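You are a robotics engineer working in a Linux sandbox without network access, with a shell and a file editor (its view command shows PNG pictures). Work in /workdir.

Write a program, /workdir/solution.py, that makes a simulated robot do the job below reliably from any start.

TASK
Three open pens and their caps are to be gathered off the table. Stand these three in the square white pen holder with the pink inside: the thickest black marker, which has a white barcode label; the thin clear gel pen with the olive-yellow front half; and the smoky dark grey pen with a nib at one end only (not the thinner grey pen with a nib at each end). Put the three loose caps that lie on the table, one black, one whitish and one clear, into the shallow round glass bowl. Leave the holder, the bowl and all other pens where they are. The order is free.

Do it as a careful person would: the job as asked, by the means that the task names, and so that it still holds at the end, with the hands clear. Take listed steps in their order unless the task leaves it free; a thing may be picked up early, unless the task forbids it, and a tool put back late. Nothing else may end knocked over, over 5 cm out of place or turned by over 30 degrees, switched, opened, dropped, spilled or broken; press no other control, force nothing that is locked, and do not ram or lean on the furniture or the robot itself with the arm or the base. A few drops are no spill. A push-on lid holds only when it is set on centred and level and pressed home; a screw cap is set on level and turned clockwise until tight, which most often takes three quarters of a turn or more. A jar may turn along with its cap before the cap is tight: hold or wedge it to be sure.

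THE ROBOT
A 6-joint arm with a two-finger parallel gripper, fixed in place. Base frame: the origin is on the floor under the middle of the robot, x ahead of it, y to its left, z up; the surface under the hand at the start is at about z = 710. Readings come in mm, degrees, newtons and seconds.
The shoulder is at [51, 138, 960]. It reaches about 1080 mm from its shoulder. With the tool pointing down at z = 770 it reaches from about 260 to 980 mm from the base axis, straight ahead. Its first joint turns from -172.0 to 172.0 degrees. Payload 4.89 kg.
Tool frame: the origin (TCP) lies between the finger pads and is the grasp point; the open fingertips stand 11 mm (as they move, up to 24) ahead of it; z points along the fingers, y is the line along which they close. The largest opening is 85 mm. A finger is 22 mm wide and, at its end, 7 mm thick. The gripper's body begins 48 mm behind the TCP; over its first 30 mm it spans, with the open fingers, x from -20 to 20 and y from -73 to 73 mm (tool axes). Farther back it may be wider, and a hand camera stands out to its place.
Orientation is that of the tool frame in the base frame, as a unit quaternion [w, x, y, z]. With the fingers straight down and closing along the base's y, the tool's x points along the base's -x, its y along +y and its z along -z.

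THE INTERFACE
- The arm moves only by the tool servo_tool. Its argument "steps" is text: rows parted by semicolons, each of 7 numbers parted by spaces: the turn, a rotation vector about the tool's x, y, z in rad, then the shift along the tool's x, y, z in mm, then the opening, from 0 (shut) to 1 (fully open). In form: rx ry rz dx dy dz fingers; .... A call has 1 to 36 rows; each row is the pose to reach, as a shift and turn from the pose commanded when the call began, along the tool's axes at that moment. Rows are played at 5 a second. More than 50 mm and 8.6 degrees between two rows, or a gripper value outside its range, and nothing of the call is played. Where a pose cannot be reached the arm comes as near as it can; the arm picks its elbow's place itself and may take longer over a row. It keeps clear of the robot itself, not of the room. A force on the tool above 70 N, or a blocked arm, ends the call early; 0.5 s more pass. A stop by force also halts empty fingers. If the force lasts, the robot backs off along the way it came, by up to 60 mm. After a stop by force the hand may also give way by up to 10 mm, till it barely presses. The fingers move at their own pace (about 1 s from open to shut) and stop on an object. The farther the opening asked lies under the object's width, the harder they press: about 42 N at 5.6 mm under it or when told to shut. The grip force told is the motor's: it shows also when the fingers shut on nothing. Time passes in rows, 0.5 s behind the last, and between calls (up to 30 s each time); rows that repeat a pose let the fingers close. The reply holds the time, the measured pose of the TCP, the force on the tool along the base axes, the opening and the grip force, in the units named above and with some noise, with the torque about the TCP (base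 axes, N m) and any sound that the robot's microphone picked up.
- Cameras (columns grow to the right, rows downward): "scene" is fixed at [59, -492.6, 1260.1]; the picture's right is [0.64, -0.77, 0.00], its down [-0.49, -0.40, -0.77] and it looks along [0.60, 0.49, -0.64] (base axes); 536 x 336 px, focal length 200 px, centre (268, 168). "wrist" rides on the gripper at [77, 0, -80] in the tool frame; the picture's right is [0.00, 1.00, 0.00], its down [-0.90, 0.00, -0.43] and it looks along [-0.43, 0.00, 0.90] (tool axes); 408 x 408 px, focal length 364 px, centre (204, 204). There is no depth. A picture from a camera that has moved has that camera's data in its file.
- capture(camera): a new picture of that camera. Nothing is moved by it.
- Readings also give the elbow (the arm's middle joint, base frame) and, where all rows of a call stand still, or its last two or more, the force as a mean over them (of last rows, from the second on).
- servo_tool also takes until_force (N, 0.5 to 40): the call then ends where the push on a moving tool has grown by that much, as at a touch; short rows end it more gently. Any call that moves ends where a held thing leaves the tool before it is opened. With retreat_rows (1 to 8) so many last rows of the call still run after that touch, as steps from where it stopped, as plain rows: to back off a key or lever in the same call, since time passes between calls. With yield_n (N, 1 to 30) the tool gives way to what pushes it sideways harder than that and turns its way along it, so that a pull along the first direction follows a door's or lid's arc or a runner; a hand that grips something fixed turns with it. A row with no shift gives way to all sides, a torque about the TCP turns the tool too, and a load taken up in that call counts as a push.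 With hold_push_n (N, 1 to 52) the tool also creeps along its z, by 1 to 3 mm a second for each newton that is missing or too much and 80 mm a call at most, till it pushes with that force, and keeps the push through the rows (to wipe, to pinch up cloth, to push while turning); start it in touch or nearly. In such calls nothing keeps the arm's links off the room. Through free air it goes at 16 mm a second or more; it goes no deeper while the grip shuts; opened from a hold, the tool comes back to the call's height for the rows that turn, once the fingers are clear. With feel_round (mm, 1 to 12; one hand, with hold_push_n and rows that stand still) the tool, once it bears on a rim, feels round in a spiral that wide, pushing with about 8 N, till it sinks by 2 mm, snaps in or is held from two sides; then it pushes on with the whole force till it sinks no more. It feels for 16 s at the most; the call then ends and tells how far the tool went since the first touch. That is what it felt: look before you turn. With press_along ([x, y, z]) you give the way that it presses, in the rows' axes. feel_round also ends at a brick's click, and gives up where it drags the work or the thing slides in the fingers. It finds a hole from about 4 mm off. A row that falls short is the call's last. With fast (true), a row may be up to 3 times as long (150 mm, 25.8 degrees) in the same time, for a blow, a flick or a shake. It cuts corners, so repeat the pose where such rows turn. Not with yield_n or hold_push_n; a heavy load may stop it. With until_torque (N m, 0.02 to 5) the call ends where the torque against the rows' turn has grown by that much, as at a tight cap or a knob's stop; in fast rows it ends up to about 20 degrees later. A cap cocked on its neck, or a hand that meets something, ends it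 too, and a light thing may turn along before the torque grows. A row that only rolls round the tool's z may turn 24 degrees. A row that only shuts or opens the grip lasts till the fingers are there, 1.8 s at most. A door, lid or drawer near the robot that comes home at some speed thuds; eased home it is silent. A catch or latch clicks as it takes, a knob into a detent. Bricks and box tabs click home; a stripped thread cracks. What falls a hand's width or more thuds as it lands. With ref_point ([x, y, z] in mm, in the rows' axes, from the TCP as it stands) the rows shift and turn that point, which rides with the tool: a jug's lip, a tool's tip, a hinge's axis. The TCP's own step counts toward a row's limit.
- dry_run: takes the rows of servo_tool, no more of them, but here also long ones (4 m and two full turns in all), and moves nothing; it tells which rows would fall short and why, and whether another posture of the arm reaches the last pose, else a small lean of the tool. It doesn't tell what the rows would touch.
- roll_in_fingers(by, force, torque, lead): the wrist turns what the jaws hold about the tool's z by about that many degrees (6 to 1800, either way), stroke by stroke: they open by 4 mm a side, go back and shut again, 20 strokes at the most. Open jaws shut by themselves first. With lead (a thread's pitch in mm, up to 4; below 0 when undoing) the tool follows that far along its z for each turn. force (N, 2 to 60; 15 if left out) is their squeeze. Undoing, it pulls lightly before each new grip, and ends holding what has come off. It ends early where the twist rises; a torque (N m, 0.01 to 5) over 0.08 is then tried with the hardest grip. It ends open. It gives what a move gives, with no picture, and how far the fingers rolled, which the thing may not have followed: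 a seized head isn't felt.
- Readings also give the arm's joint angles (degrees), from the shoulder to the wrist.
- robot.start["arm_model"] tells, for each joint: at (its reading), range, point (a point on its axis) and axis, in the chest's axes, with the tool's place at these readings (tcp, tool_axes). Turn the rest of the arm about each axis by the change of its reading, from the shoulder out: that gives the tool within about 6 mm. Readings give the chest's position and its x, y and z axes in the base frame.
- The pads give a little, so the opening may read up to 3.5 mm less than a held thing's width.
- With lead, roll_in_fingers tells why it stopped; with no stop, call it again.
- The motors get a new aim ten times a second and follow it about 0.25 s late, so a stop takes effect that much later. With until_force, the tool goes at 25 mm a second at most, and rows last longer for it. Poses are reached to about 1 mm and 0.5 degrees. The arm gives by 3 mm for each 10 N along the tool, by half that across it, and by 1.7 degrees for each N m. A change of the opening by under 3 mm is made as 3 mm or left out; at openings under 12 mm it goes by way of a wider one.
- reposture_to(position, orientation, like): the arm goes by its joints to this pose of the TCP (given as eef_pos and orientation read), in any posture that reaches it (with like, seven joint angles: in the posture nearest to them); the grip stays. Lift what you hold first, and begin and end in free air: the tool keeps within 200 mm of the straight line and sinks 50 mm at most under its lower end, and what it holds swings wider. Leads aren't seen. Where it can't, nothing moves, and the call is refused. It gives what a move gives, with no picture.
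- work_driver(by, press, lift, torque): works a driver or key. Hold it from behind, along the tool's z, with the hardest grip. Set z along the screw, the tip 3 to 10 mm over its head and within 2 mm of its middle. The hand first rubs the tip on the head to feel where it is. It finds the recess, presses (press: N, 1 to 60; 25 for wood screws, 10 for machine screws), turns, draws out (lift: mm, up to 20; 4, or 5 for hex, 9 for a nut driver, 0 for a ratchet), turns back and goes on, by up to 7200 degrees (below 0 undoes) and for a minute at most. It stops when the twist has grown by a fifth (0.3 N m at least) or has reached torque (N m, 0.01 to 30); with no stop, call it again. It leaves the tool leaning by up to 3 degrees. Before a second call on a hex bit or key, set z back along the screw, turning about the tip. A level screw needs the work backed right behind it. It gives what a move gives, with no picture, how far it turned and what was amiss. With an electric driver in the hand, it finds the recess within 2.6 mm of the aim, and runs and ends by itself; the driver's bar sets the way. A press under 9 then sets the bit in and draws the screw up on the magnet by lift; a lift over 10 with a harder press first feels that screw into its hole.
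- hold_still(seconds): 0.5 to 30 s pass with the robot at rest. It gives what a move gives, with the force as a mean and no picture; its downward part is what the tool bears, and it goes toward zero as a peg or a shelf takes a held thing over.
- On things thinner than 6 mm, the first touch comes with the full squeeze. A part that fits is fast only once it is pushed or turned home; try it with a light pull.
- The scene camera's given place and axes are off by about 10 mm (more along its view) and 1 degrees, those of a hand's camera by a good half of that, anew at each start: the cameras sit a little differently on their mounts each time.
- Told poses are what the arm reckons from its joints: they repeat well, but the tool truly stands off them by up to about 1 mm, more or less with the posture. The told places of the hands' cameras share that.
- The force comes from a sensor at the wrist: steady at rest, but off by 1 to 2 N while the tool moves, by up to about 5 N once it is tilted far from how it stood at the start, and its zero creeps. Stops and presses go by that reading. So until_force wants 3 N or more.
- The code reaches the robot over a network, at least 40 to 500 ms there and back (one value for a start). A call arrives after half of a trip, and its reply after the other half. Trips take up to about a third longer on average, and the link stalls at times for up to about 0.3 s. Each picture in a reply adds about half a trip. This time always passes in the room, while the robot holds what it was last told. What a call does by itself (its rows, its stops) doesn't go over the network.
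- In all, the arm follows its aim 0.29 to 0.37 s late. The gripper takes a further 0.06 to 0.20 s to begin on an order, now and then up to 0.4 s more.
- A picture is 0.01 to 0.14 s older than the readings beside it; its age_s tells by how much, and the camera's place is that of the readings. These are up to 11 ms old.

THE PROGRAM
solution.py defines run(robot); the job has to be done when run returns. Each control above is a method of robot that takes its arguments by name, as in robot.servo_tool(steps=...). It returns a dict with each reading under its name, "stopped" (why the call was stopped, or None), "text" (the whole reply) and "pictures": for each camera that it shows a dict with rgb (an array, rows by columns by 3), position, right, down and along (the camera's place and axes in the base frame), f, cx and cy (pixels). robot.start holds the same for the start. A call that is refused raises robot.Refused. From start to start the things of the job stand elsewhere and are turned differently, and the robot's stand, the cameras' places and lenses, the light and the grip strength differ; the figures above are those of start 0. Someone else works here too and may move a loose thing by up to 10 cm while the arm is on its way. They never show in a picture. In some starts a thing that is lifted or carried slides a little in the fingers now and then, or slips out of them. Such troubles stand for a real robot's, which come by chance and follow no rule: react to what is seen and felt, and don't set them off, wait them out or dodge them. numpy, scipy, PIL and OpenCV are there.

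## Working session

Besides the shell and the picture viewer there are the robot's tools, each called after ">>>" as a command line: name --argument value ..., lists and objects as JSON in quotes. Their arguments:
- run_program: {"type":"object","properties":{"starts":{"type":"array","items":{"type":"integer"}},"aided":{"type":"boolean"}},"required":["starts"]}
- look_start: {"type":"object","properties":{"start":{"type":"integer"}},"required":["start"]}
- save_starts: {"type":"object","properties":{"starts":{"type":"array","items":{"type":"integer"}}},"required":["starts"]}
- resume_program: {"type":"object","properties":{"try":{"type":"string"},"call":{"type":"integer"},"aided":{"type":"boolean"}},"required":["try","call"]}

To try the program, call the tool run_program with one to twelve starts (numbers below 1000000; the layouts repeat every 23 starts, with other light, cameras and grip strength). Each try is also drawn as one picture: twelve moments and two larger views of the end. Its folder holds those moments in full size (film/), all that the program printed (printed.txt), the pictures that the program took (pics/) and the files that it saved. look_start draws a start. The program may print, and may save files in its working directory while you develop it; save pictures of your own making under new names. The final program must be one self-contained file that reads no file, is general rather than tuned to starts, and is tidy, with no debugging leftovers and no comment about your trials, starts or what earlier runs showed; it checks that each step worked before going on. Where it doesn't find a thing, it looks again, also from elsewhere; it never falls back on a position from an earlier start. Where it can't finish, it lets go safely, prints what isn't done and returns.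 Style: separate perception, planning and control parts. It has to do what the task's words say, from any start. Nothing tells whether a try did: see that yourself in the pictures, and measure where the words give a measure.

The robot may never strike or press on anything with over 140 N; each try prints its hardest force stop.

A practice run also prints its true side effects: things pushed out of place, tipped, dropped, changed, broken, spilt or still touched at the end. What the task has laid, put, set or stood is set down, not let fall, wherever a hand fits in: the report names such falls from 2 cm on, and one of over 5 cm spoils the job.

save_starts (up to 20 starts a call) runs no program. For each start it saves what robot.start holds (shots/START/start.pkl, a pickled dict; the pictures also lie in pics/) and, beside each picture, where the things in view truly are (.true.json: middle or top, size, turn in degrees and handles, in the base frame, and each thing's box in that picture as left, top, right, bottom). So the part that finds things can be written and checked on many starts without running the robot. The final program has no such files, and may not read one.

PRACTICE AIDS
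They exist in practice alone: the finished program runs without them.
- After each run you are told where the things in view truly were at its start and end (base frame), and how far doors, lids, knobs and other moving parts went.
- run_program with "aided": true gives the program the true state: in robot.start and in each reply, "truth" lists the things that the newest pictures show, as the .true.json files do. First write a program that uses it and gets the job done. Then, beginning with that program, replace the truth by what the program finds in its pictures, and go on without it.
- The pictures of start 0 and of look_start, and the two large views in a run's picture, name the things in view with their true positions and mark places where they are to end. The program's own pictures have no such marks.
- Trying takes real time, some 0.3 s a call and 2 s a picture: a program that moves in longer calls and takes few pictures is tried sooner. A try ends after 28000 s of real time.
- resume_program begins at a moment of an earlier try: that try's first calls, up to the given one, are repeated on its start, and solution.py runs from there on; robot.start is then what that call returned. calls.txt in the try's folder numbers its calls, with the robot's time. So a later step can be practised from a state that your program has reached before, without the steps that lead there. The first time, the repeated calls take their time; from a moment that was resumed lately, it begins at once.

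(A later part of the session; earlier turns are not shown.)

```bash
cd /workdir && ls && cat build.sh && wc -l src/*.py && cat src/1_head.py
```

```text
P.py
Pa.py
Pb.py
Pc.py
acc.pkl
aided0.py
ba.pkl
ba.py
brief.py
build.sh
capclip.py
clut.py
common.py
cover.py
data.py
dbg.py
ds.py
ea.txt
eb.txt
ed.py
endsheet.py
ev.pkl
ev.py
ev_Pa_BLACK_CAP.pkl
ev_Pa_CLEAR_CAP.pkl
ev_Pa_GEL_PEN.pkl
ev_Pa_GREY_PEN.pkl
ev_Pa_MARKER.pkl
ev_Pa_WHITISH_CAP.pkl
ev_Pb_BLACK_CAP.pkl
ev_Pb_CLEAR_CAP.pkl
ev_Pb_GREY_PEN.pkl
ev_Pb_MARKER.pkl
ev_Pb_WHITISH_CAP.pkl
ev_Pc_BLACK_CAP.pkl
ev_Pc_CLEAR_CAP.pkl
ev_Pc_WHITISH_CAP.pkl
evalhb.py
evalstick.py
final_v1.py
fing.py
gaps.py
hb.py
hb2.py
judge.py
lp.py
med.py
mkset.py
odd.sh
p2.py
patches.py
percep.py
pics
pos.pkl
raw.py
rep.py
resid.py
runs
scatter.py
set.pkl
sheet.py
shots
show.py
showbowl.py
showfalse.py
slide.py
solution.py
src
src_v1
src_v2
src_v3
src_v4
src_v5
src_v6
start0
story.py
strip.py
swap.sh
sweepbowl.py
t1.py
t2.py
v
view_.py
#!/bin/bash
cd /workdir; cat src/[1-5]_*.py > P.py
if [ "$1" = final ]; then cp P.py solution.py; elif [ "$1" = inject ]; then cat P.py src/shim.py src/inject.py > solution.py; else cat P.py src/shim.py > solution.py; fi
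python3 -c "import P, solution"; rm -f dev.txt
  130 src/1_head.py
  459 src/2_perception.py
  337 src/3_planning.py
  114 src/4_control.py
  351 src/5_job.py
   27 src/inject.py
   71 src/shim.py
 1489 total
"""Stands three open pens in the pen holder and lays three loose caps in the glass bowl.

Lengths are in mm and angles in degrees, in the base frame unless told otherwise.
The parts: what the things look like, perception, planning, control, and the job.
"""
from contextlib import suppress
from dataclasses import dataclass, replace
from functools import cached_property, lru_cache, partial

import cv2
import numpy as np
from scipy.optimize import least_squares
from scipy.spatial.transform import Rotation

TABLE = 710.0
OPEN = 85.0
UP = np.array([0.0, 0.0, 1.0])


class Trouble(Exception):
    """A step did not work."""


class Slipped(Trouble):
    """The held thing has left the fingers."""


class OutOfReach(Trouble):
    """The arm cannot take up a pose."""


class NotFound(Trouble):
    """A whole search has not turned a thing up."""


def heading(angle):
    """The level unit vector at this angle from the base's x."""
    return np.array([np.cos(np.radians(angle)), np.sin(np.radians(angle)), 0.0])


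def bearing(vector):
    return np.degrees(np.arctan2(vector[1], vector[0]))


def wrap(angle, period=360):
    return (angle + period / 2) % period - period / 2


def at_height(point, height):
    """The point so high over the table at this place."""
    return np.array([point[0], point[1], TABLE + height])


def apart(a, b):
    """The level distance between two points."""
    return float(np.hypot(a[0] - b[0], a[1] - b[1]))


def finger_reach(opening):
    """How far the fingertips stand ahead of the TCP; they swing on an arc."""
    return np.sqrt(57.5 ** 2 - (opening / 2 - 5.5) ** 2) - 33


# ======================================================================================
# The things
# ======================================================================================

@dataclass(frozen=True)
class Stick:
    """A pen or a cap. Its axis runs to the nib, or to the cap's mouth.

    Each look (one for each way it may have rolled) is a list of bands, painted in order:
    from, to (along the axis), right, left (across it), brightness against the bare table,
    the tolerance of that, and yellowness. The first band is the one that is sought first.
    """
    name: str
    length: float
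    width: float
    sure: float         # the score at which a close look is believed
    grips: tuple        # places along the axis where it can be taken, the best first
    looks: tuple
    opaque: bool = False
    glossy: bool = False    # lamps draw bright lines on it


def rolled(bands, radius, roll):
    """What shows from above of bands that are wrapped round a barrel; its sides get less light."""
    shade = .7 + .3 * np.cos(np.radians(roll))
    edges = [radius * np.sin(np.radians(np.clip(np.add(band[2:4], roll), -90, 90))) for band in bands]
    return tuple((*band[:2], right, left, shade * band[4], *band[5:])
                 for band, (right, left) in zip(bands, edges) if left - right > .5)


_MARKER = ((26.5, 35, -8, 8, .2, .12, 0), (-61, -52, -8, 8, .24, .14, -.01),
           (-52.5, 26.5, -8, 8, .18, .12, 0), (35, 45, -6, 6, .17, .1, 0),
           (45, 53, -4, 4, .2, .12, 0), (53, 60, -1.5, 1.5, .25, .15, 0))
_LABEL = ((-52.5, 26.5, -56, 56, 1.15, .3, -.02), (-45, -23, -30, 30, .65, .2, -.02),
          (-15, -9, -22, 22, .6, .3, -.01), (14, 25, -54, 0, 1.2, .3, .18))     # across it, in degrees
_GREY_PEN = ((23, 47, -4.7, 4.7, .6, .12, -.07), (-41, 23, -5, 5, .39, .1, -.04),
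             (-58, -41, -5, 5, .55, .1, -.07), (47, 51, -3.5, 3.5, .45, .12, -.04),
             (51, 56, -1.5, 1.5, .3, .12, 0))
_GEL_PEN = ((-4, 61, -2, 2, .65, .12, .32), (61, 65, -1, 1, .7, .12, .15),
            (-59, -4, -3.5, 3.5, .7, .15, .012), (-59, -4, -1.5, 1.5, .97, .15, .015),
            (-67, -59, -4, 4, .95, .15, .04))
_BLACK_CAP = ((-12, 20, -7.5, 7.5, .2, .1, 0), (-20, -12, -6, 6, .22, .12, 0))
_WHITISH_CAP = ((-21, -13, -4.7, 4.7, .97, .1, -.07), (-27, -21, -5, 5, 1.07, .1, -.04),
                (-13, 27, -6.5, 6.5, .79, .1, -.01), (-5, 26, -5, 5, .9, .1, -.015),
                (-13, -5, -4.5, 4.5, .76, .12, -.015))
_CLEAR_CAP = ((-15, 21, -4.3, 4.3, .8, .1, .045), (-22, -17, -4.3, 4.3, .45, .12, .02),
              (-17, -15, -4.3, 4.3, .62, .15, .04))
_CLIPS = ((-18, 11, -6.5, -4.5, .35, .15, 0), (-18, 11, 4.5, 6.5, .35, .15, 0),
          (-18, 11, -1.5, 1.5, .25, .15, 0))

MARKER = Stick('black marker', 122, 16, .34, (-57, 43, -48),
               tuple(_MARKER + rolled(_LABEL, 8, roll) for roll in (0, 180, -22, 22, -45, 45, -70, 70, -100, 100)),
               opaque=True)
GREY_PEN = Stick('smoky grey pen', 116, 10, .24, (-54, 46, -45), (_GREY_PEN,), glossy=True)
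GEL_PEN = Stick('olive gel pen', 134, 8, .55, (-59, 44, -48), (_GEL_PEN,))
BLACK_CAP = Stick('black cap', 38, 16, .38, (0, 11, -11), (_BLACK_CAP,), opaque=True, glossy=True)
WHITISH_CAP = Stick('whitish cap', 54, 13, .3, (-6, 15, -19), (_WHITISH_CAP,), glossy=True)
CLEAR_CAP = Stick('clear cap', 44, 10, .52, (24, 0, -14),   # best by its mouth, beyond the clip
                  tuple(_CLEAR_CAP + (clip,) for clip in _CLIPS))
PENS = (MARKER, GREY_PEN, GEL_PEN)
CAPS = (BLACK_CAP, WHITISH_CAP, CLEAR_CAP)

HOLDER_RIM, HOLDER_LINING, HOLDER_FLOOR = 100, 83, 4    # heights over the table
HOLDER_HALF, HOLDER_CORNER = 31.8, 9.5                  # of its opening
BOWL_RIM, BOWL_FLOOR, BOWL_RADIUS = 41, 7, 57
```

```bash
cd /workdir && cat src/5_job.py
```

```text
# ======================================================================================
# The job
# ======================================================================================

def best_of(sightings, least):
    return sightings[0] if sightings and sightings[0].score > least else None


def is_near(sighting):
    return 300 < apart(sighting.centre, (0, 0)) < 1120


def is_same(stick, one, other):
    """Tells whether two sightings agree; a cap may be taken either way round."""
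    period = 360 if stick in PENS else 180
    return apart(one.centre, other.centre) < 6 and abs(wrap(one.angle - other.angle, period)) < 12


class Scout:
    """Moves the camera about to find things."""

    def __init__(self, arm):
        self.arm = arm
        self.camera = Camera.as_told(arm.reading, arm.picture())
        self.view = self.viewpoint = None   # the latest ones
        self.overview = []      # the views of the latest survey
        self.first_views = []   # taken before anything was touched
        self.sweeps = 0
        self.inland = None      # a place well inside the table

    def look(self):
        self.view = View(self.arm.picture(), self.camera, self.arm.gap)
        return self.view

    def look_from(self, pose):
        self.arm.travel(pose)
        self.viewpoint = pose
        return self.look()

    def tour(self, poses):
        """The views from those poses that are in reach, if need be with the hand tilted outwards."""
        views = []
        for pose in poses:
            tilted = (replace(pose, pitch=pose.pitch + tilt) for tilt in (0, 12, 24, 36))
            pose = next(filter(self.arm.can_reach, tilted), None)
            if pose:
                with suppress(OutOfReach):
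                    views.append(self.look_from(pose))
        return views

    def survey(self):
        self.overview = self.tour(survey_viewpoints(self.camera, self.sweeps))
        self.sweeps += 1
        return self.overview

    def calibrate(self):
        """Corrects the camera's mount by looking at the pens from all sides."""
        for _ in range(2):
            leads = [replace(lead, score=lead.score / pen.sure)
                     for view in self.survey() for pen in PENS for lead in find_sticks(view, pen)
                     if is_near(lead)]
            for lead in distinct(leads, 80)[:2]:
                views = self.tour(calibration_viewpoints(self.camera, lead.centre))
                camera = calibrate(views, lead.centre) if len(views) > 3 else None
                if camera:
                    self.camera, self.inland = camera, lead.centre
                    self.overview = [View(view.picture, camera) for view in self.overview]
                    self.first_views = self.overview + [View(view.picture, camera) for view in views]
                    return
        raise Trouble('the camera could not be calibrated')

    def close_in(self, find, aim, sure, lead):
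        """Looks closely at a lead, until the thing is seen surely and about where the camera was aimed."""
        for retry in range(3):
            seen = best_of([s for view in self.tour([aim(lead, retry)]) for s in find(view)], sure / 2)
            if seen is None or seen.score > sure and apart(seen.centre, lead.centre) < 35:
                return seen
            lead = seen
        return None

    def search(self, name, find, aim, sure, last_seen):
        """Follows up leads: the last known place, what lies around it, and then new surveys."""
        def leads_in(views):
            leads = distinct([s for view in views for s in find(view) if s.score > .4 * sure and is_near(s)], 30)
            return [lead for lead in leads[:3] if lead.score > leads[0].score / 2]

        def all_leads():
            known = [last_seen] if last_seen else leads_in(self.overview)
            if known:
                yield known[0]
                yield from leads_in(self.tour(nearby_viewpoints(self.camera, known[0].centre)))
                yield from known[1:]
            if not self.arm.hold:
                yield from leads_in(self.survey())
                yield from leads_in(self.survey())

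        for lead in all_leads():
            found = self.close_in(find, aim, sure, lead)
            if found:
                return found
        raise (Trouble if self.arm.hold else NotFound)(f'the {name} was not found')


class Container:
    """Keeps track of a container, and of how it looked inside when it was last seen."""

    def __init__(self, arm, scout):
        self.arm, self.scout = arm, scout
        self.sighting = self.view = self.viewpoint = None
        self.yaw = None     # kept from thing to thing, so that each has a place of its own

    def locate(self):
        self.sighting = self.scout.search(self.NAME, self.find, self.aim, self.SURE, self.sighting)
        self.view, self.viewpoint = self.scout.view, self.scout.viewpoint
        self.yaw = self.facing()

    @property
    def obstacle(self):
        return Obstacle(self.sighting, *self.BULK)

    def has_more(self):
        """Looks again from the same pose; tells whether something has come in."""
        before, self.view = self.view, self.scout.look_from(self.viewpoint)
        return changed_area(before, self.view, at_height(self.sighting.centre, self.LEVEL), self.RADIUS) > 60


class Holder(Container):
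    NAME, SURE, LEVEL, RADIUS = 'holder', .72, HOLDER_RIM, 38
    BULK = (39, 5, HOLDER_RIM + 35)     # with the pens in it

    def find(self, view):
        return find_holders(view)

    def aim(self, lead, retry):
        return holder_viewpoint(self.scout.camera, lead, retry)

    def facing(self):
        return holder_facing(self.sighting, self.yaw)

    def receive(self, hold):
        """Stands the held pen in the holder; tells whether that worked."""
        for attempt in range(len(PLACE_SHIFTS)):
            self.locate()
            dipped, standing = standing_poses(hold, self.sighting, self.yaw, attempt)
            self.arm.move(dipped.raised_to(HIGH - 15), step=25)
            if not self.arm.feel(dipped, step=4) and self.surrounds_pen():
                self.arm.feel(standing, step=2.5)
                if self.arm.pose.height < max(standing.height + 4, HOLDER_FLOOR + 16):
                    self.arm.release(PEN_PLAY)
                    here = self.arm.pose
                    self.arm.move(here.shifted(-45 * here.axes[:, 2] + 10 * UP), step=8)
                    self.arm.rise(HIGH + 20)
                    return True
            self.arm.rise(HIGH - 15, step=10)
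        return False

    def surrounds_pen(self):
        """Tells whether the lining shows round the dipped pen."""
        return hidden_lining(self.scout.look(), self.sighting) < .75


class Bowl(Container):
    NAME, SURE, LEVEL, RADIUS = 'bowl', .5, BOWL_FLOOR + 5, BOWL_RADIUS - 9
    BULK = (BOWL_RADIUS + 4, BOWL_RADIUS + 4, BOWL_RIM)

    def find(self, view):
        return find_bowls(view)

    def aim(self, lead, retry):
        return bowl_viewpoint(self.scout.inland, lead, retry)

    def facing(self):
        return wrist_yaw(self.viewpoint.yaw if self.yaw is None else self.yaw, self.sighting.centre)

    def receive(self, hold):
        """Lays the held cap in the bowl, whose floor is felt to be higher than the table; tells whether that worked.

        A cap that has ridden up between the fingers would fall, so it is not let go.
        """
        for attempt in range(len(PLACE_SHIFTS)):
            self.locate()
            goal = laying_pose(hold, self.sighting, self.yaw, attempt)
            self.arm.move(goal.raised_to(LOW), step=25)
            self.arm.feel(goal.raised_to(-4))
            if not self.arm.is_shut_on(hold.stick.width):
                break
            if BOWL_FLOOR / 2 < self.arm.pose.height - hold.taken_at.height < BOWL_FLOOR + 18:
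                self.arm.release()
                self.arm.rise(LOW + 15, step=10)
                return True
            self.arm.rise(LOW, step=10)
        return False


class Errand:
    """Brings one pen or cap into its container."""
    ATTEMPTS = 10

    def __init__(self, stick, holder, bowl):
        self.stick, self.holder, self.bowl = stick, holder, bowl
        self.container = holder if stick in PENS else bowl
        self.arm, self.scout = holder.arm, holder.scout
        self.sighting = None
        self.misses = []        # where grasps have failed
        self.lenient = False    # it is not on the bare table, so it may lie among the other pens
        self.fell_in = False    # it slipped over its container, and there seems to be more in that
        self.done = False

    def run(self):
        for attempt in range(self.ATTEMPTS):
            try:
                self.deliver(attempt)
            except NotFound as trouble:
                print(trouble)
                self.done = self.fell_in
                if self.lenient:
                    return
                self.lenient = True
            except Trouble as trouble:
                print(f'{self.stick.name}: {trouble}')
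                self.free_hand()
            if self.done:
                return

    def deliver(self, attempt):
        container = self.container
        if attempt:
            container.locate()
        aim = partial(stick_viewpoint, self.scout.camera, self.stick)
        self.sighting = self.scout.search(self.stick.name, self.find, aim, self.sure, self.sighting)
        self.fell_in = False
        if self.stick in CAPS and apart(self.sighting.centre, container.sighting.centre) < BOWL_RADIUS - 12:
            self.done = True
            return
        clear = self.sighting.score > self.stick.sure
        grip = self.hover(attempt)
        try:
            if self.pick(grip) and grip.direct and clear and container.receive(self.arm.hold):
                self.done = container.has_more()
            else:
                self.lay_aside()
        except Slipped as slip:
            print(f'{self.stick.name}: {slip}')
            self.fell_in = apart(self.arm.let_go_at, container.sighting.centre) < 80 and container.has_more()
        self.sighting = replace(self.sighting, centre=at_height(self.arm.let_go_at, 0))

    @property
    def sure(self):
        return self.stick.sure * (.5 if self.lenient else 1)

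    @property
    def obstacles(self):
        return self.holder.obstacle, self.bowl.obstacle

    def find(self, view, area=None):
        """Likely places, but for those where the holder is what the camera sees, and mere look-alikes."""
        return [seen for seen in find_sticks(view, self.stick, area)
                if not (is_behind(self.holder.sighting, seen, view) or self.lenient and self.is_look_alike(seen))]

    def is_look_alike(self, seen):
        """Tells whether a poor match has been lying there all along."""
        return seen.score < self.stick.sure and (
            seen.score < .4 * self.sure or any(shows_too(view, self.stick, seen) for view in self.scout.first_views))

    def choose_grip(self):
        for grip in grips_to_try(self.stick, self.sighting, self.scout.view, self.obstacles, self.misses):
            if self.arm.can_reach(grip.pose_at(self.sighting)):
                return grip
        raise OutOfReach('it lies out of reach')

    def hover(self, attempt):
        """Brings the hand over the stick until a fresh picture shows it as expected; gives the grip."""
        for _ in range(3):
            expected, grip = self.sighting, self.choose_grip()
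            view = self.scout.look_from(hover_pose(grip.pose_at(expected), self.obstacles, attempt))
            seen = self.find(view, (expected.centre, self.stick.length / 2 + 50))
            if seen and is_same(self.stick, seen[0], expected):
                if best_of(seen, self.sure / 2):
                    self.sighting = replace(seen[0], angle=expected.angle + wrap(seen[0].angle - expected.angle, 180))
                return grip
            if not best_of(seen, self.sure):
                break
            self.sighting = seen[0]
        raise Trouble('it is no longer where it was')

    def pick(self, grip):
        """Feels for the table beside the stick, shuts and lifts; tells whether the fingers got right down.

        Once other places have failed, they may also shut on top of the things that it lies on.
        """
        grasp = grip.pose_at(self.sighting)
        self.arm.move(grasp.raised_to(self.arm.pose.height - 20), step=8, opening=grip.opening)
        self.arm.feel(grasp.raised_to(-4))
        touch = self.arm.pose.anchored(grasp.anchor).height
        is_down = touch < 3
        if is_down or len(self.misses) >= 2 and touch < 25:
            self.arm.move(grasp.raised_to(touch + grip.lift * is_down))
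            self.arm.grip(Hold.from_grasp(self.stick, self.sighting, self.arm.pose.anchored(grasp.anchor)), grip.span)
        if not self.arm.hold:
            self.misses.append(grasp.point)
            raise Trouble('the fingers did not get it' if is_down else 'the fingers came down on something')
        self.arm.move(grasp.raised_to(LOW), step=12)
        return is_down

    def lay_aside(self):
        """Lays the held stick on a bare part of the table, where it can be seen and taken well."""
        spots = bare_spots(self.scout.overview, self.scout.inland, self.obstacles)
        place = next(filter(self.arm.can_reach, (aside_pose(self.arm.hold, spot) for spot in spots)), None)
        if place is None:
            raise OutOfReach('there is no room to lay it aside')
        self.lower_to(place)
        self.arm.release(OPEN)
        self.arm.rise(LOW, step=10)

    def lower_to(self, place):
        self.arm.travel(place.shifted(30 * UP))
        self.arm.feel(place.raised_to(-4))

    def free_hand(self):
        """Sets down what is held where it was taken, and lifts the hand."""
        with suppress(Trouble):
            if self.arm.hold:
                self.lower_to(self.arm.hold.taken_at)
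        with suppress(Trouble):
            if self.arm.hold:
                self.arm.feel(self.arm.pose.raised_to(-4), step=4)
        with suppress(Trouble):
            self.arm.release()
            self.arm.rise(HIGH, step=15)


def run(robot):
    arm = Arm(robot)
    scout = Scout(arm)
    holder, bowl = Holder(arm, scout), Bowl(arm, scout)
    errands = [Errand(stick, holder, bowl) for stick in PENS + CAPS]
    try:
        scout.calibrate()
        holder.locate()
        bowl.locate()
        for errand in 2 * errands:
            if not errand.done:
                errand.run()
        arm.rise(HIGH + 50)
    except Trouble as trouble:
        print(trouble)
    left = [errand.stick.name for errand in errands if not errand.done]
    if left:
        print('Not done: ' + ', '.join(left))
    else:
        print('All three pens stand in the holder and all three caps lie in the bowl.')
```

```bash
cd /workdir && cat src/3_planning.py src/4_control.py
```

```text
# ======================================================================================
# Planning
# ======================================================================================

FINGERTIP = np.array([0, 0, 24.2])          # of the shut fingers, in the tool frame
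FINGER_HALF_WIDTH, FINGER_THICKNESS = 11, 7
PEN_TILT = 25           # a pen is taken at one end, with the fingers pointing so far towards the other
HIGH, LOW = 165, 55     # carrying heights: over a filled holder, and over all else
WRIST_RANGE = 172
ROOMY = (500, 740)      # between these radii the arm can turn the hand any way

# Where each pen's foot stands and where it crosses the rim: ahead and left of the holder's middle.
# None leans towards the robot, as that would bring the arm's wrist down near the table.
PEN_PLACES = {MARKER: ((5, 5), (20, 20)), GREY_PEN: ((8, -8), (22, -22)), GEL_PEN: ((-14, -2), (-15, -23))}
CAP_PLACES = {BLACK_CAP: (-29, -6), WHITISH_CAP: (0, 19), CLEAR_CAP: (27, -9)}
PLACE_SHIFTS = ((0, 0), (-8, -8), (-8, 8), (8, 0))      # tried in turn where a place is blocked
PEN_PLAY = 13           # the fingers open by so much, to leave a pen leaning on the rim


@dataclass(frozen=True)
class Pose:
    """Puts `anchor`, a point of the tool frame, at `point`.

    With all angles zero the fingers point down and close along the base's y. Pitch swings
    them ahead, roll swings them to the left, and yaw turns all that about the vertical.
    """
    point: np.ndarray
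    yaw: float
    pitch: float = 0.0
    roll: float = 0.0
    anchor: np.ndarray = (0.0, 0.0, 0.0)

    @property
    def axes(self):
        turn = Rotation.from_euler('ZXY', [self.yaw, self.roll, -self.pitch], degrees=True)
        return turn.as_matrix() * (-1, 1, -1)

    def place_of(self, anchor):
        return self.point + self.axes @ np.subtract(anchor, self.anchor)

    def anchored(self, anchor):
        return replace(self, point=self.place_of(anchor), anchor=anchor)

    def shifted(self, shift):
        return replace(self, point=self.point + shift)

    def raised_to(self, height):
        return replace(self, point=at_height(self.point, height))

    @property
    def height(self):
        return self.point[2] - TABLE


def base_turn(point):
    """About how far the first joint is turned when the hand is over this point."""
    arm = np.subtract(point[:2], (60, 0))
    return bearing(arm) - np.degrees(np.arcsin(min(133 / np.linalg.norm(arm), 1)))


def wrist_yaw(yaw, point, period=360):
    """The equivalent yaw that twists the wrist least over this point, kept within its range."""
    return base_turn(point) + np.clip(wrap(yaw - base_turn(point), period), -WRIST_RANGE, WRIST_RANGE)


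def viewpoint(camera, target, distance, yaw, pitch=0):
    """Puts the target in the middle of the picture."""
    return Pose(target, yaw, pitch, 0, camera.place + distance * camera.axes[:, 2])


def survey_viewpoints(camera, sweep):
    """Views that cover the reach ahead and to the right; odd sweeps look between and beyond them."""
    rings = (((540, (20, -8, -36, -64)), (900, (-62, -41, -20, 1, 22))),
             ((460, (45, 6, -22, -50, -78)), (740, (-72, -51, -30, -10, 11, 32))))[sweep % 2]
    distance, twist = ((500, 0), (420, -25))[sweep % 2]
    targets = [at_height(radius * heading(angle), 0) for radius, angles in rings for angle in angles]
    return [viewpoint(camera, target, distance, bearing(target) + twist, -5) for target in targets]


def nearby_viewpoints(camera, place):
    """Two wide views that have the place now left and now right of the fingers."""
    yaw = bearing(place)
    return [viewpoint(camera, at_height(place + 40 * heading(yaw) + aside * heading(yaw + 90), 0), 430, yaw, -5)
            for aside in (70, -70)]


def calibration_viewpoints(camera, centre):
    """Views from all sides, of differing tilt, distance and aim."""
    views = ((260, 15, 0, 45), (260, 15, 0, -45), (290, 95, 10, 35), (330, -40, -15, -45),
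             (270, -90, 5, 35), (260, -160, -25, -35))
    turn = base_turn(centre)
    return [viewpoint(camera, at_height(centre + aside * heading(turn + yaw + 90), 0), distance, turn + yaw, pitch)
            for distance, yaw, pitch, aside in views]


def stick_viewpoint(camera, stick, lead, retry):
    """A close view with the hand about as it will grasp; each retry shifts the glare."""
    twist, pitch = ((0, -5), (35, 10), (-35, -20))[retry]
    yaw = direct_grips(stick, lead)[0].pose_at(lead).yaw
    return viewpoint(camera, lead.centre, 280, wrist_yaw(yaw + twist, lead.centre), pitch)


def holder_viewpoint(camera, holder, retry):
    """A view into the holder past a pen in the hand."""
    yaw = holder_facing(holder)
    return viewpoint(camera, holder.centre + (-62, -62, 62)[retry] * heading(yaw + 90), 230, yaw)


def bowl_viewpoint(inland, bowl, retry):
    """A view of the bowl past a cap in the hand, which stays on the side away from the table's edge."""
    yaw = wrist_yaw(bearing(inland - bowl.centre) + (0, -30, 30)[retry], bowl.centre)
    return Pose(at_height(bowl.centre + 72 * heading(yaw), 145), yaw, -25, 0, FINGERTIP)


@dataclass(frozen=True)
class Grip:
    """A way to take a stick."""
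    stick: Stick
    turn: float     # the hand's yaw against the stick's axis
    ahead: float    # how far from its middle the fingers come down, along that yaw
    pitch: float
    cost: float
    direct: bool = False    # held so, it can go straight into its container

    @property
    def lengthwise(self):
        return abs(self.turn) == 90

    @property
    def span(self):
        return self.stick.length if self.lengthwise else self.stick.width

    @property
    def opening(self):
        """Narrow for the pens, which lie close together; wide for the caps whose angle is hard to see."""
        return self.span + {BLACK_CAP: 8, CLEAR_CAP: 10, WHITISH_CAP: 16}.get(self.stick, 4.5)

    @property
    def lift(self):
        """How far over the table the fingertips start to shut; a thick pen is taken above its neighbours."""
        if self.lengthwise:
            return 1.5 + finger_reach(self.span) - finger_reach(self.opening)
        return 2.2 if self.stick is MARKER else .8

    def pose_at(self, sighting):
        """The pose with the fingertips' lowest edge on the table, on either side of the stick."""
        yaw = sighting.angle + self.turn
        point = at_height(sighting.centre + self.ahead * heading(yaw), 0)
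        edge = (FINGER_HALF_WIDTH * np.sign(self.pitch), 0, finger_reach(self.opening))
        return Pose(point, wrist_yaw(yaw, point), self.pitch, 0, edge)


def direct_grips(stick, sighting):
    """A pen by one of its ends, and a cap from straight above."""
    grips = []
    for rank, along in enumerate(stick.grips):
        if stick in PENS:
            reverse = along < 0
        elif abs(along) > stick.length / 2:     # it is to stand out on the side away from the camera
            reverse = along > 0
        else:
            reverse = abs(wrap(sighting.angle - base_turn(sighting.centre))) > 90
        pitch = -PEN_TILT if stick in PENS else 0
        grips.append(Grip(stick, 180 * reverse, -along if reverse else along, pitch, .3 * rank, True))
    return grips


def spare_grips(stick):
    """Grips that only serve to move a stick to a better place; a cap also fits in lengthwise."""
    reach = max(stick.grips) - 2 if stick in PENS else stick.length / 2
    grips = [Grip(stick, turn, ahead + 5 * (pitch < 0), pitch, 1 + abs(ahead) / stick.length - pitch / 80)
             for ahead in np.linspace(-reach, reach, 7) for turn in (0, 180) for pitch in (0, -12, -25, -40)]
    if stick in CAPS:
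        grips += [Grip(stick, turn, ahead, pitch, 2 + abs(ahead) / 100) for turn in (90, -90)
                  for ahead, pitch in ((0, 0), (7, 0), (-7, 0), (16, -12), (11, -25))]
    return grips


@dataclass(frozen=True)
class Obstacle:
    """An upright square box with rounded corners."""
    place: Sighting
    half_width: float
    corner: float
    height: float

    def room_for(self, pose, opening):
        """How far the hand stays from it."""
        balls = hand_balls(opening)
        centres = np.array([pose.place_of(ball) for ball in balls[:, :3]]) - at_height(self.place.centre, 0)
        level = np.abs(centres @ np.column_stack([heading(self.place.angle), heading(self.place.angle + 90)]))
        beside = np.linalg.norm(np.maximum(level - self.half_width + self.corner, 0), axis=1) - self.corner
        above = centres[:, 2] - self.height
        return np.min(np.hypot(np.maximum(beside, 0), np.maximum(above, 0)) - balls[:, 3])


def hand_balls(opening):
    """The fingers, the gripper, its camera and the wrist as balls: x, y, z in the tool frame, and radius."""
    fingers = [(x, side * (opening / 2 + radius), finger_reach(opening) - back, radius)
               for x in (-7, 7) for side in (-1, 1) for back, radius in ((4, 4), (22, 5), (46, 12))]
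    return np.array(fingers + [(0, 42, -58, 24), (0, -42, -58, 24), (0, 0, -100, 46),
                               (77, 0, -85, 32), (0, 0, -165, 50)])


def finger_prints(grip, grasp):
    """A grid of points where the fingertips come down, at the height of a pen's middle."""
    aside = grip.opening / 2 + np.arange(1, FINGER_THICKNESS + 1)
    lengths = np.linspace(-FINGER_HALF_WIDTH, 3 if grip.pitch else FINGER_HALF_WIDTH, 8)
    return np.array([[grasp.point + 5 * UP + ahead * heading(grasp.yaw) + left * heading(grasp.yaw + 90)
                      for left in (*aside, *-aside)] for ahead in lengths])


def grips_to_try(stick, sighting, view, obstacles, misses):
    """The grips that keep off the obstacles; first those with bare table for the fingers, away from any misses."""
    def room(grip):
        return min(obstacle.room_for(grip.pose_at(sighting), grip.opening) for obstacle in obstacles)

    def cost(grip):
        grasp = grip.pose_at(sighting)
        missed = sum(np.exp(-(apart(grasp.point, miss) / 15) ** 2) for miss in misses)
        crowded = 8 * max(clutter(view, finger_prints(grip, grasp)) - .05, 0) + 2 * np.exp(-room(grip) / 4)
        return grip.cost + missed + crowded

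    return sorted((grip for grip in direct_grips(stick, sighting) + spare_grips(stick) if room(grip) > -1), key=cost)


def hover_pose(grasp, obstacles, retry):
    """The last view before a grasp: low, unless something tall is near; each retry shifts the glare."""
    low = grasp.raised_to(LOW + 10)
    roomy_enough = all(obstacle.height < LOW or obstacle.room_for(low, OPEN) > 50 for obstacle in obstacles)
    pose = low if roomy_enough else grasp.raised_to(HIGH)
    return pose.shifted((0, 25, -25)[retry % 3] * heading(grasp.yaw + 90))


def bare_spots(views, inland, obstacles):
    """Places on the table where the arm has room, the barest first."""
    spots = [inland + radius * heading(angle) for radius in (100, 160) for angle in range(0, 360, 20)]
    spots = [spot for spot in spots if ROOMY[0] < apart(spot, (0, 0)) < ROOMY[1]
             and all(apart(spot, obstacle.place.centre) > 90 + obstacle.height for obstacle in obstacles)]
    return sorted(spots, key=lambda spot: min(clutter(view, level_grid(spot, 90, 3, 5)) for view in views))


def aside_pose(hold, spot):
    """The pose in which a stick was taken, moved so that it lies on the spot."""
    place = hold.taken_at.shifted(spot - hold.taken_at.place_of(hold.centre))
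    return replace(place, yaw=wrist_yaw(place.yaw, spot)).raised_to(0)


@dataclass(frozen=True)
class Hold:
    """How a stick lies in the fingers, and where it was taken."""
    stick: Stick
    centre: np.ndarray  # in the tool frame
    slant: float        # from the tool's z towards its x, to the stick's free end
    taken_at: Pose

    @classmethod
    def from_grasp(cls, stick, sighting, pose):
        """The jaws bring the stick into their middle plane as they shut."""
        centre = pose.axes.T @ (sighting.centre - pose.place_of((0, 0, 0))) * (1, 0, 1)
        x, _, z = pose.axes.T @ heading(sighting.angle)
        return cls(stick, centre, bearing((z, x)) % 180, pose)

    @property
    def tip(self):
        """What leads when the stick is set down: a pen's free end, or the fingertips at a cap's middle."""
        if self.stick in PENS:
            return self.centre + heading(self.slant)[[1, 2, 0]] * self.stick.length / 2
        return FINGERTIP + (self.centre[0], 0, 0)


def holder_facing(holder, earlier=None):
    """A yaw square to the holder's side and about straight out from the robot; the earlier one if it will do."""
    outward = bearing(holder.centre)
    near = earlier if earlier is not None and abs(earlier - outward) < 55 else outward
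    return near + wrap(holder.angle - near, 90)


def standing_poses(hold, holder, yaw, attempt):
    """The pen dipped into the holder, and the pen on its floor, leaning almost against the rim."""
    foot, crossing = np.array(PEN_PLACES[hold.stick], float)
    foot = foot + PLACE_SHIFTS[attempt]
    ahead, left = np.degrees(np.arctan((crossing - foot) / (HOLDER_RIM - HOLDER_FLOOR)))
    point = holder.centre + foot[0] * heading(yaw) + foot[1] * heading(yaw + 90)
    dipped = Pose(at_height(point, 55), yaw, hold.slant - 10, 0, hold.tip)
    standing = Pose(at_height(point, HOLDER_FLOOR), yaw, hold.slant - ahead, -left, hold.tip)
    spread = (hold.stick.width + PEN_PLAY) / 2 + FINGER_THICKNESS
    lowest = min(standing.anchored(FINGERTIP + (FINGER_HALF_WIDTH, side, 0)).height for side in (spread, -spread))
    return dipped, standing.shifted(UP * max(HOLDER_RIM + 6 - lowest, -3))


def laying_pose(hold, bowl, yaw, attempt):
    """The fingertips on the bowl's floor, well inside its rim, with the cap at a place of its own."""
    ahead, left = np.add(CAP_PLACES[hold.stick], PLACE_SHIFTS[attempt])
    ahead = np.clip(ahead + hold.centre[0], -BOWL_RADIUS / 2, BOWL_RADIUS / 2) - hold.centre[0]
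    point = bowl.centre + ahead * heading(yaw) + left * heading(yaw + 90)
    return Pose(at_height(point, BOWL_FLOOR), yaw, 0, 0, hold.tip)


def roomy(pose):
    """The pose moved along its radius, with the same twist of the wrist, to where the arm has room."""
    radius = apart(pose.place_of((0, 0, 0)), (0, 0))
    moved = pose.shifted((np.clip(radius, *ROOMY) - radius) * heading(bearing(pose.point)))
    return replace(moved, yaw=pose.yaw + base_turn(moved.point) - base_turn(pose.point))


def route(start, goal):
    """The stops of a journey: up clear of everything, across (turning where there is room), and down."""
    goal = goal.anchored(start.anchor)
    turning = abs(start.yaw - goal.yaw) > 30
    if apart(start.point, goal.point) < 60 and not turning:
        return [goal]
    above = [pose.raised_to(HIGH) if pose.height < HIGH - 20 else pose for pose in (start, goal)]
    stops = [above[0], *(map(roomy, above) if turning else ()), above[1], goal]
    return [stop for last, stop in zip([start] + stops, stops)
            if np.linalg.norm(stop.point - last.point) > 1e-3 or stop.yaw != last.yaw]


def path(start, end, step, eased):
    """Poses from start to end, going round the robot's axis rather than across it."""
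    def coordinates(pose):
        return np.array([np.hypot(*pose.point[:2]), bearing(pose.point), pose.point[2],
                         pose.yaw, pose.pitch, pose.roll])

    first = coordinates(start.anchored(end.anchor))
    change = coordinates(end) - first
    turn = np.abs(change[3:]).sum()
    arc = np.radians(abs(change[1])) * max(first[0], first[0] + change[0])
    length = np.linalg.norm([change[0], arc, change[2]]) + np.radians(turn) * np.linalg.norm(end.anchor)
    count = int(np.ceil((1.5 if eased else 1) * max(length / step, turn / 8, 1)))
    shares = np.linspace(0, 1, count + 1)[1:]
    if eased:
        shares = shares ** 2 * (3 - 2 * shares)
    return [Pose(radius * heading(angle) + z * UP, yaw, pitch, roll, end.anchor)
            for radius, angle, z, yaw, pitch, roll in first + shares[:, None] * change]


# ======================================================================================
# Control
# ======================================================================================

class Arm:
    """Moves the hand and keeps watch on what it holds."""
    ROWS_PER_CALL = 36
    TOUCH = 3.5     # N

    def __init__(self, robot):
        self.robot = robot
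        self.reading = robot.start
        self.opening = OPEN
        self.hold = None
        self.let_go_at = None

    @property
    def gap(self):
        return self.reading['finger_gap']

    @property
    def pose(self):
        """The measured pose, anchored at the tip of the fingers or of what they hold."""
        tcp, axes = tool_pose(self.reading)
        yaw, roll, tilt = Rotation.from_matrix(axes * (-1, 1, -1)).as_euler('ZXY', degrees=True)
        joints = self.reading['joint angles']
        by_joints = joints[0] - joints[-1]
        pose = Pose(tcp, by_joints + wrap(yaw - by_joints), -tilt, roll)
        return pose.anchored(self.hold.tip if self.hold else FINGERTIP)

    def picture(self):
        return self.robot.capture(camera='wrist')['pictures']['wrist']

    def _steps(self, poses):
        """The poses as rows, whose rotation vectors run on without a jump at the half turn."""
        tcp, axes = tool_pose(self.reading)
        rows, turn = [], np.zeros(3)
        for pose in poses:
            last, turn = turn, Rotation.from_matrix(axes.T @ pose.axes).as_rotvec()
            if np.linalg.norm(turn - last) > np.pi:
                turn *= 1 - 2 * np.pi / np.linalg.norm(turn)
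            rows.append((*turn, *axes.T @ (pose.place_of((0, 0, 0)) - tcp), self.opening / OPEN))
        return '; '.join(' '.join(f'{value:.5f}' for value in row) for row in rows)

    def _follow(self, poses, **options):
        """Goes through the poses; tells why it stopped short, if it did."""
        for first in range(0, len(poses), self.ROWS_PER_CALL):
            try:
                self.reading = self.robot.servo_tool(steps=self._steps(poses[first:first + self.ROWS_PER_CALL]),
                                                     **options)
            except self.robot.Refused as refusal:
                raise OutOfReach(f'a move was refused ({refusal})') from None
            stopped = self.reading['stopped'] or ''
            if self.hold and (self.gap < 2.5 or 'left the tool' in stopped):
                self._lose_hold()
                raise Slipped('it slipped out of the fingers')
            if stopped:
                return stopped
        return None

    def can_reach(self, goal):
        stops = [self.pose] + route(self.pose, goal)
        poses = [pose for start, end in zip(stops, stops[1:]) for pose in path(start, end, 50, False)]
        some = poses[::-(1 + len(poses) // self.ROWS_PER_CALL)][::-1]
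        with suppress(self.robot.Refused):
            return not self.robot.dry_run(steps=self._steps(some))['text'].startswith('would fall short')
        return False

    def move(self, goal, step=40, opening=None):
        """A free move, ending at rest."""
        if opening is not None:
            self.opening = opening
        stopped = self._follow(path(self.pose, goal, step, True) + [goal] * 2)
        if stopped:
            raise Trouble(f'a move was stopped ({stopped})')
        if np.linalg.norm(self.pose.place_of(goal.anchor) - goal.point) > 8:
            raise OutOfReach('a pose is out of reach')

    def rise(self, height, step=40):
        if self.pose.height < height:
            self.move(self.pose.raised_to(height), step)

    def travel(self, goal):
        """Goes to a pose by a safe route. Empty fingers open once they are clear of the table."""
        for stop in route(self.pose, goal):
            self.move(stop, opening=OPEN if not self.hold and self.pose.height >= LOW - 5 else None)

    def feel(self, goal, step=2):
        """Moves slowly until something is touched; tells whether it was."""
        return bool(self._follow(path(self.pose, goal, step, False) + [goal], until_force=self.TOUCH))

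    def set_fingers(self, opening):
        self.opening = opening
        self._follow([self.pose] * 2)

    def is_shut_on(self, span):
        return abs(self.gap - span) < 3.5

    def grip(self, hold, span):
        """Shuts the fingers; the hold counts if they stop on a thing of the right size."""
        self.set_fingers(0)
        if self.is_shut_on(span):
            self.hold = hold

    def _lose_hold(self):
        self.let_go_at = self.pose.place_of(self.hold.centre)
        self.hold = None

    def release(self, play=5):
        if self.hold:
            self._lose_hold()
        self.set_fingers(min(self.gap + play, OPEN))
```

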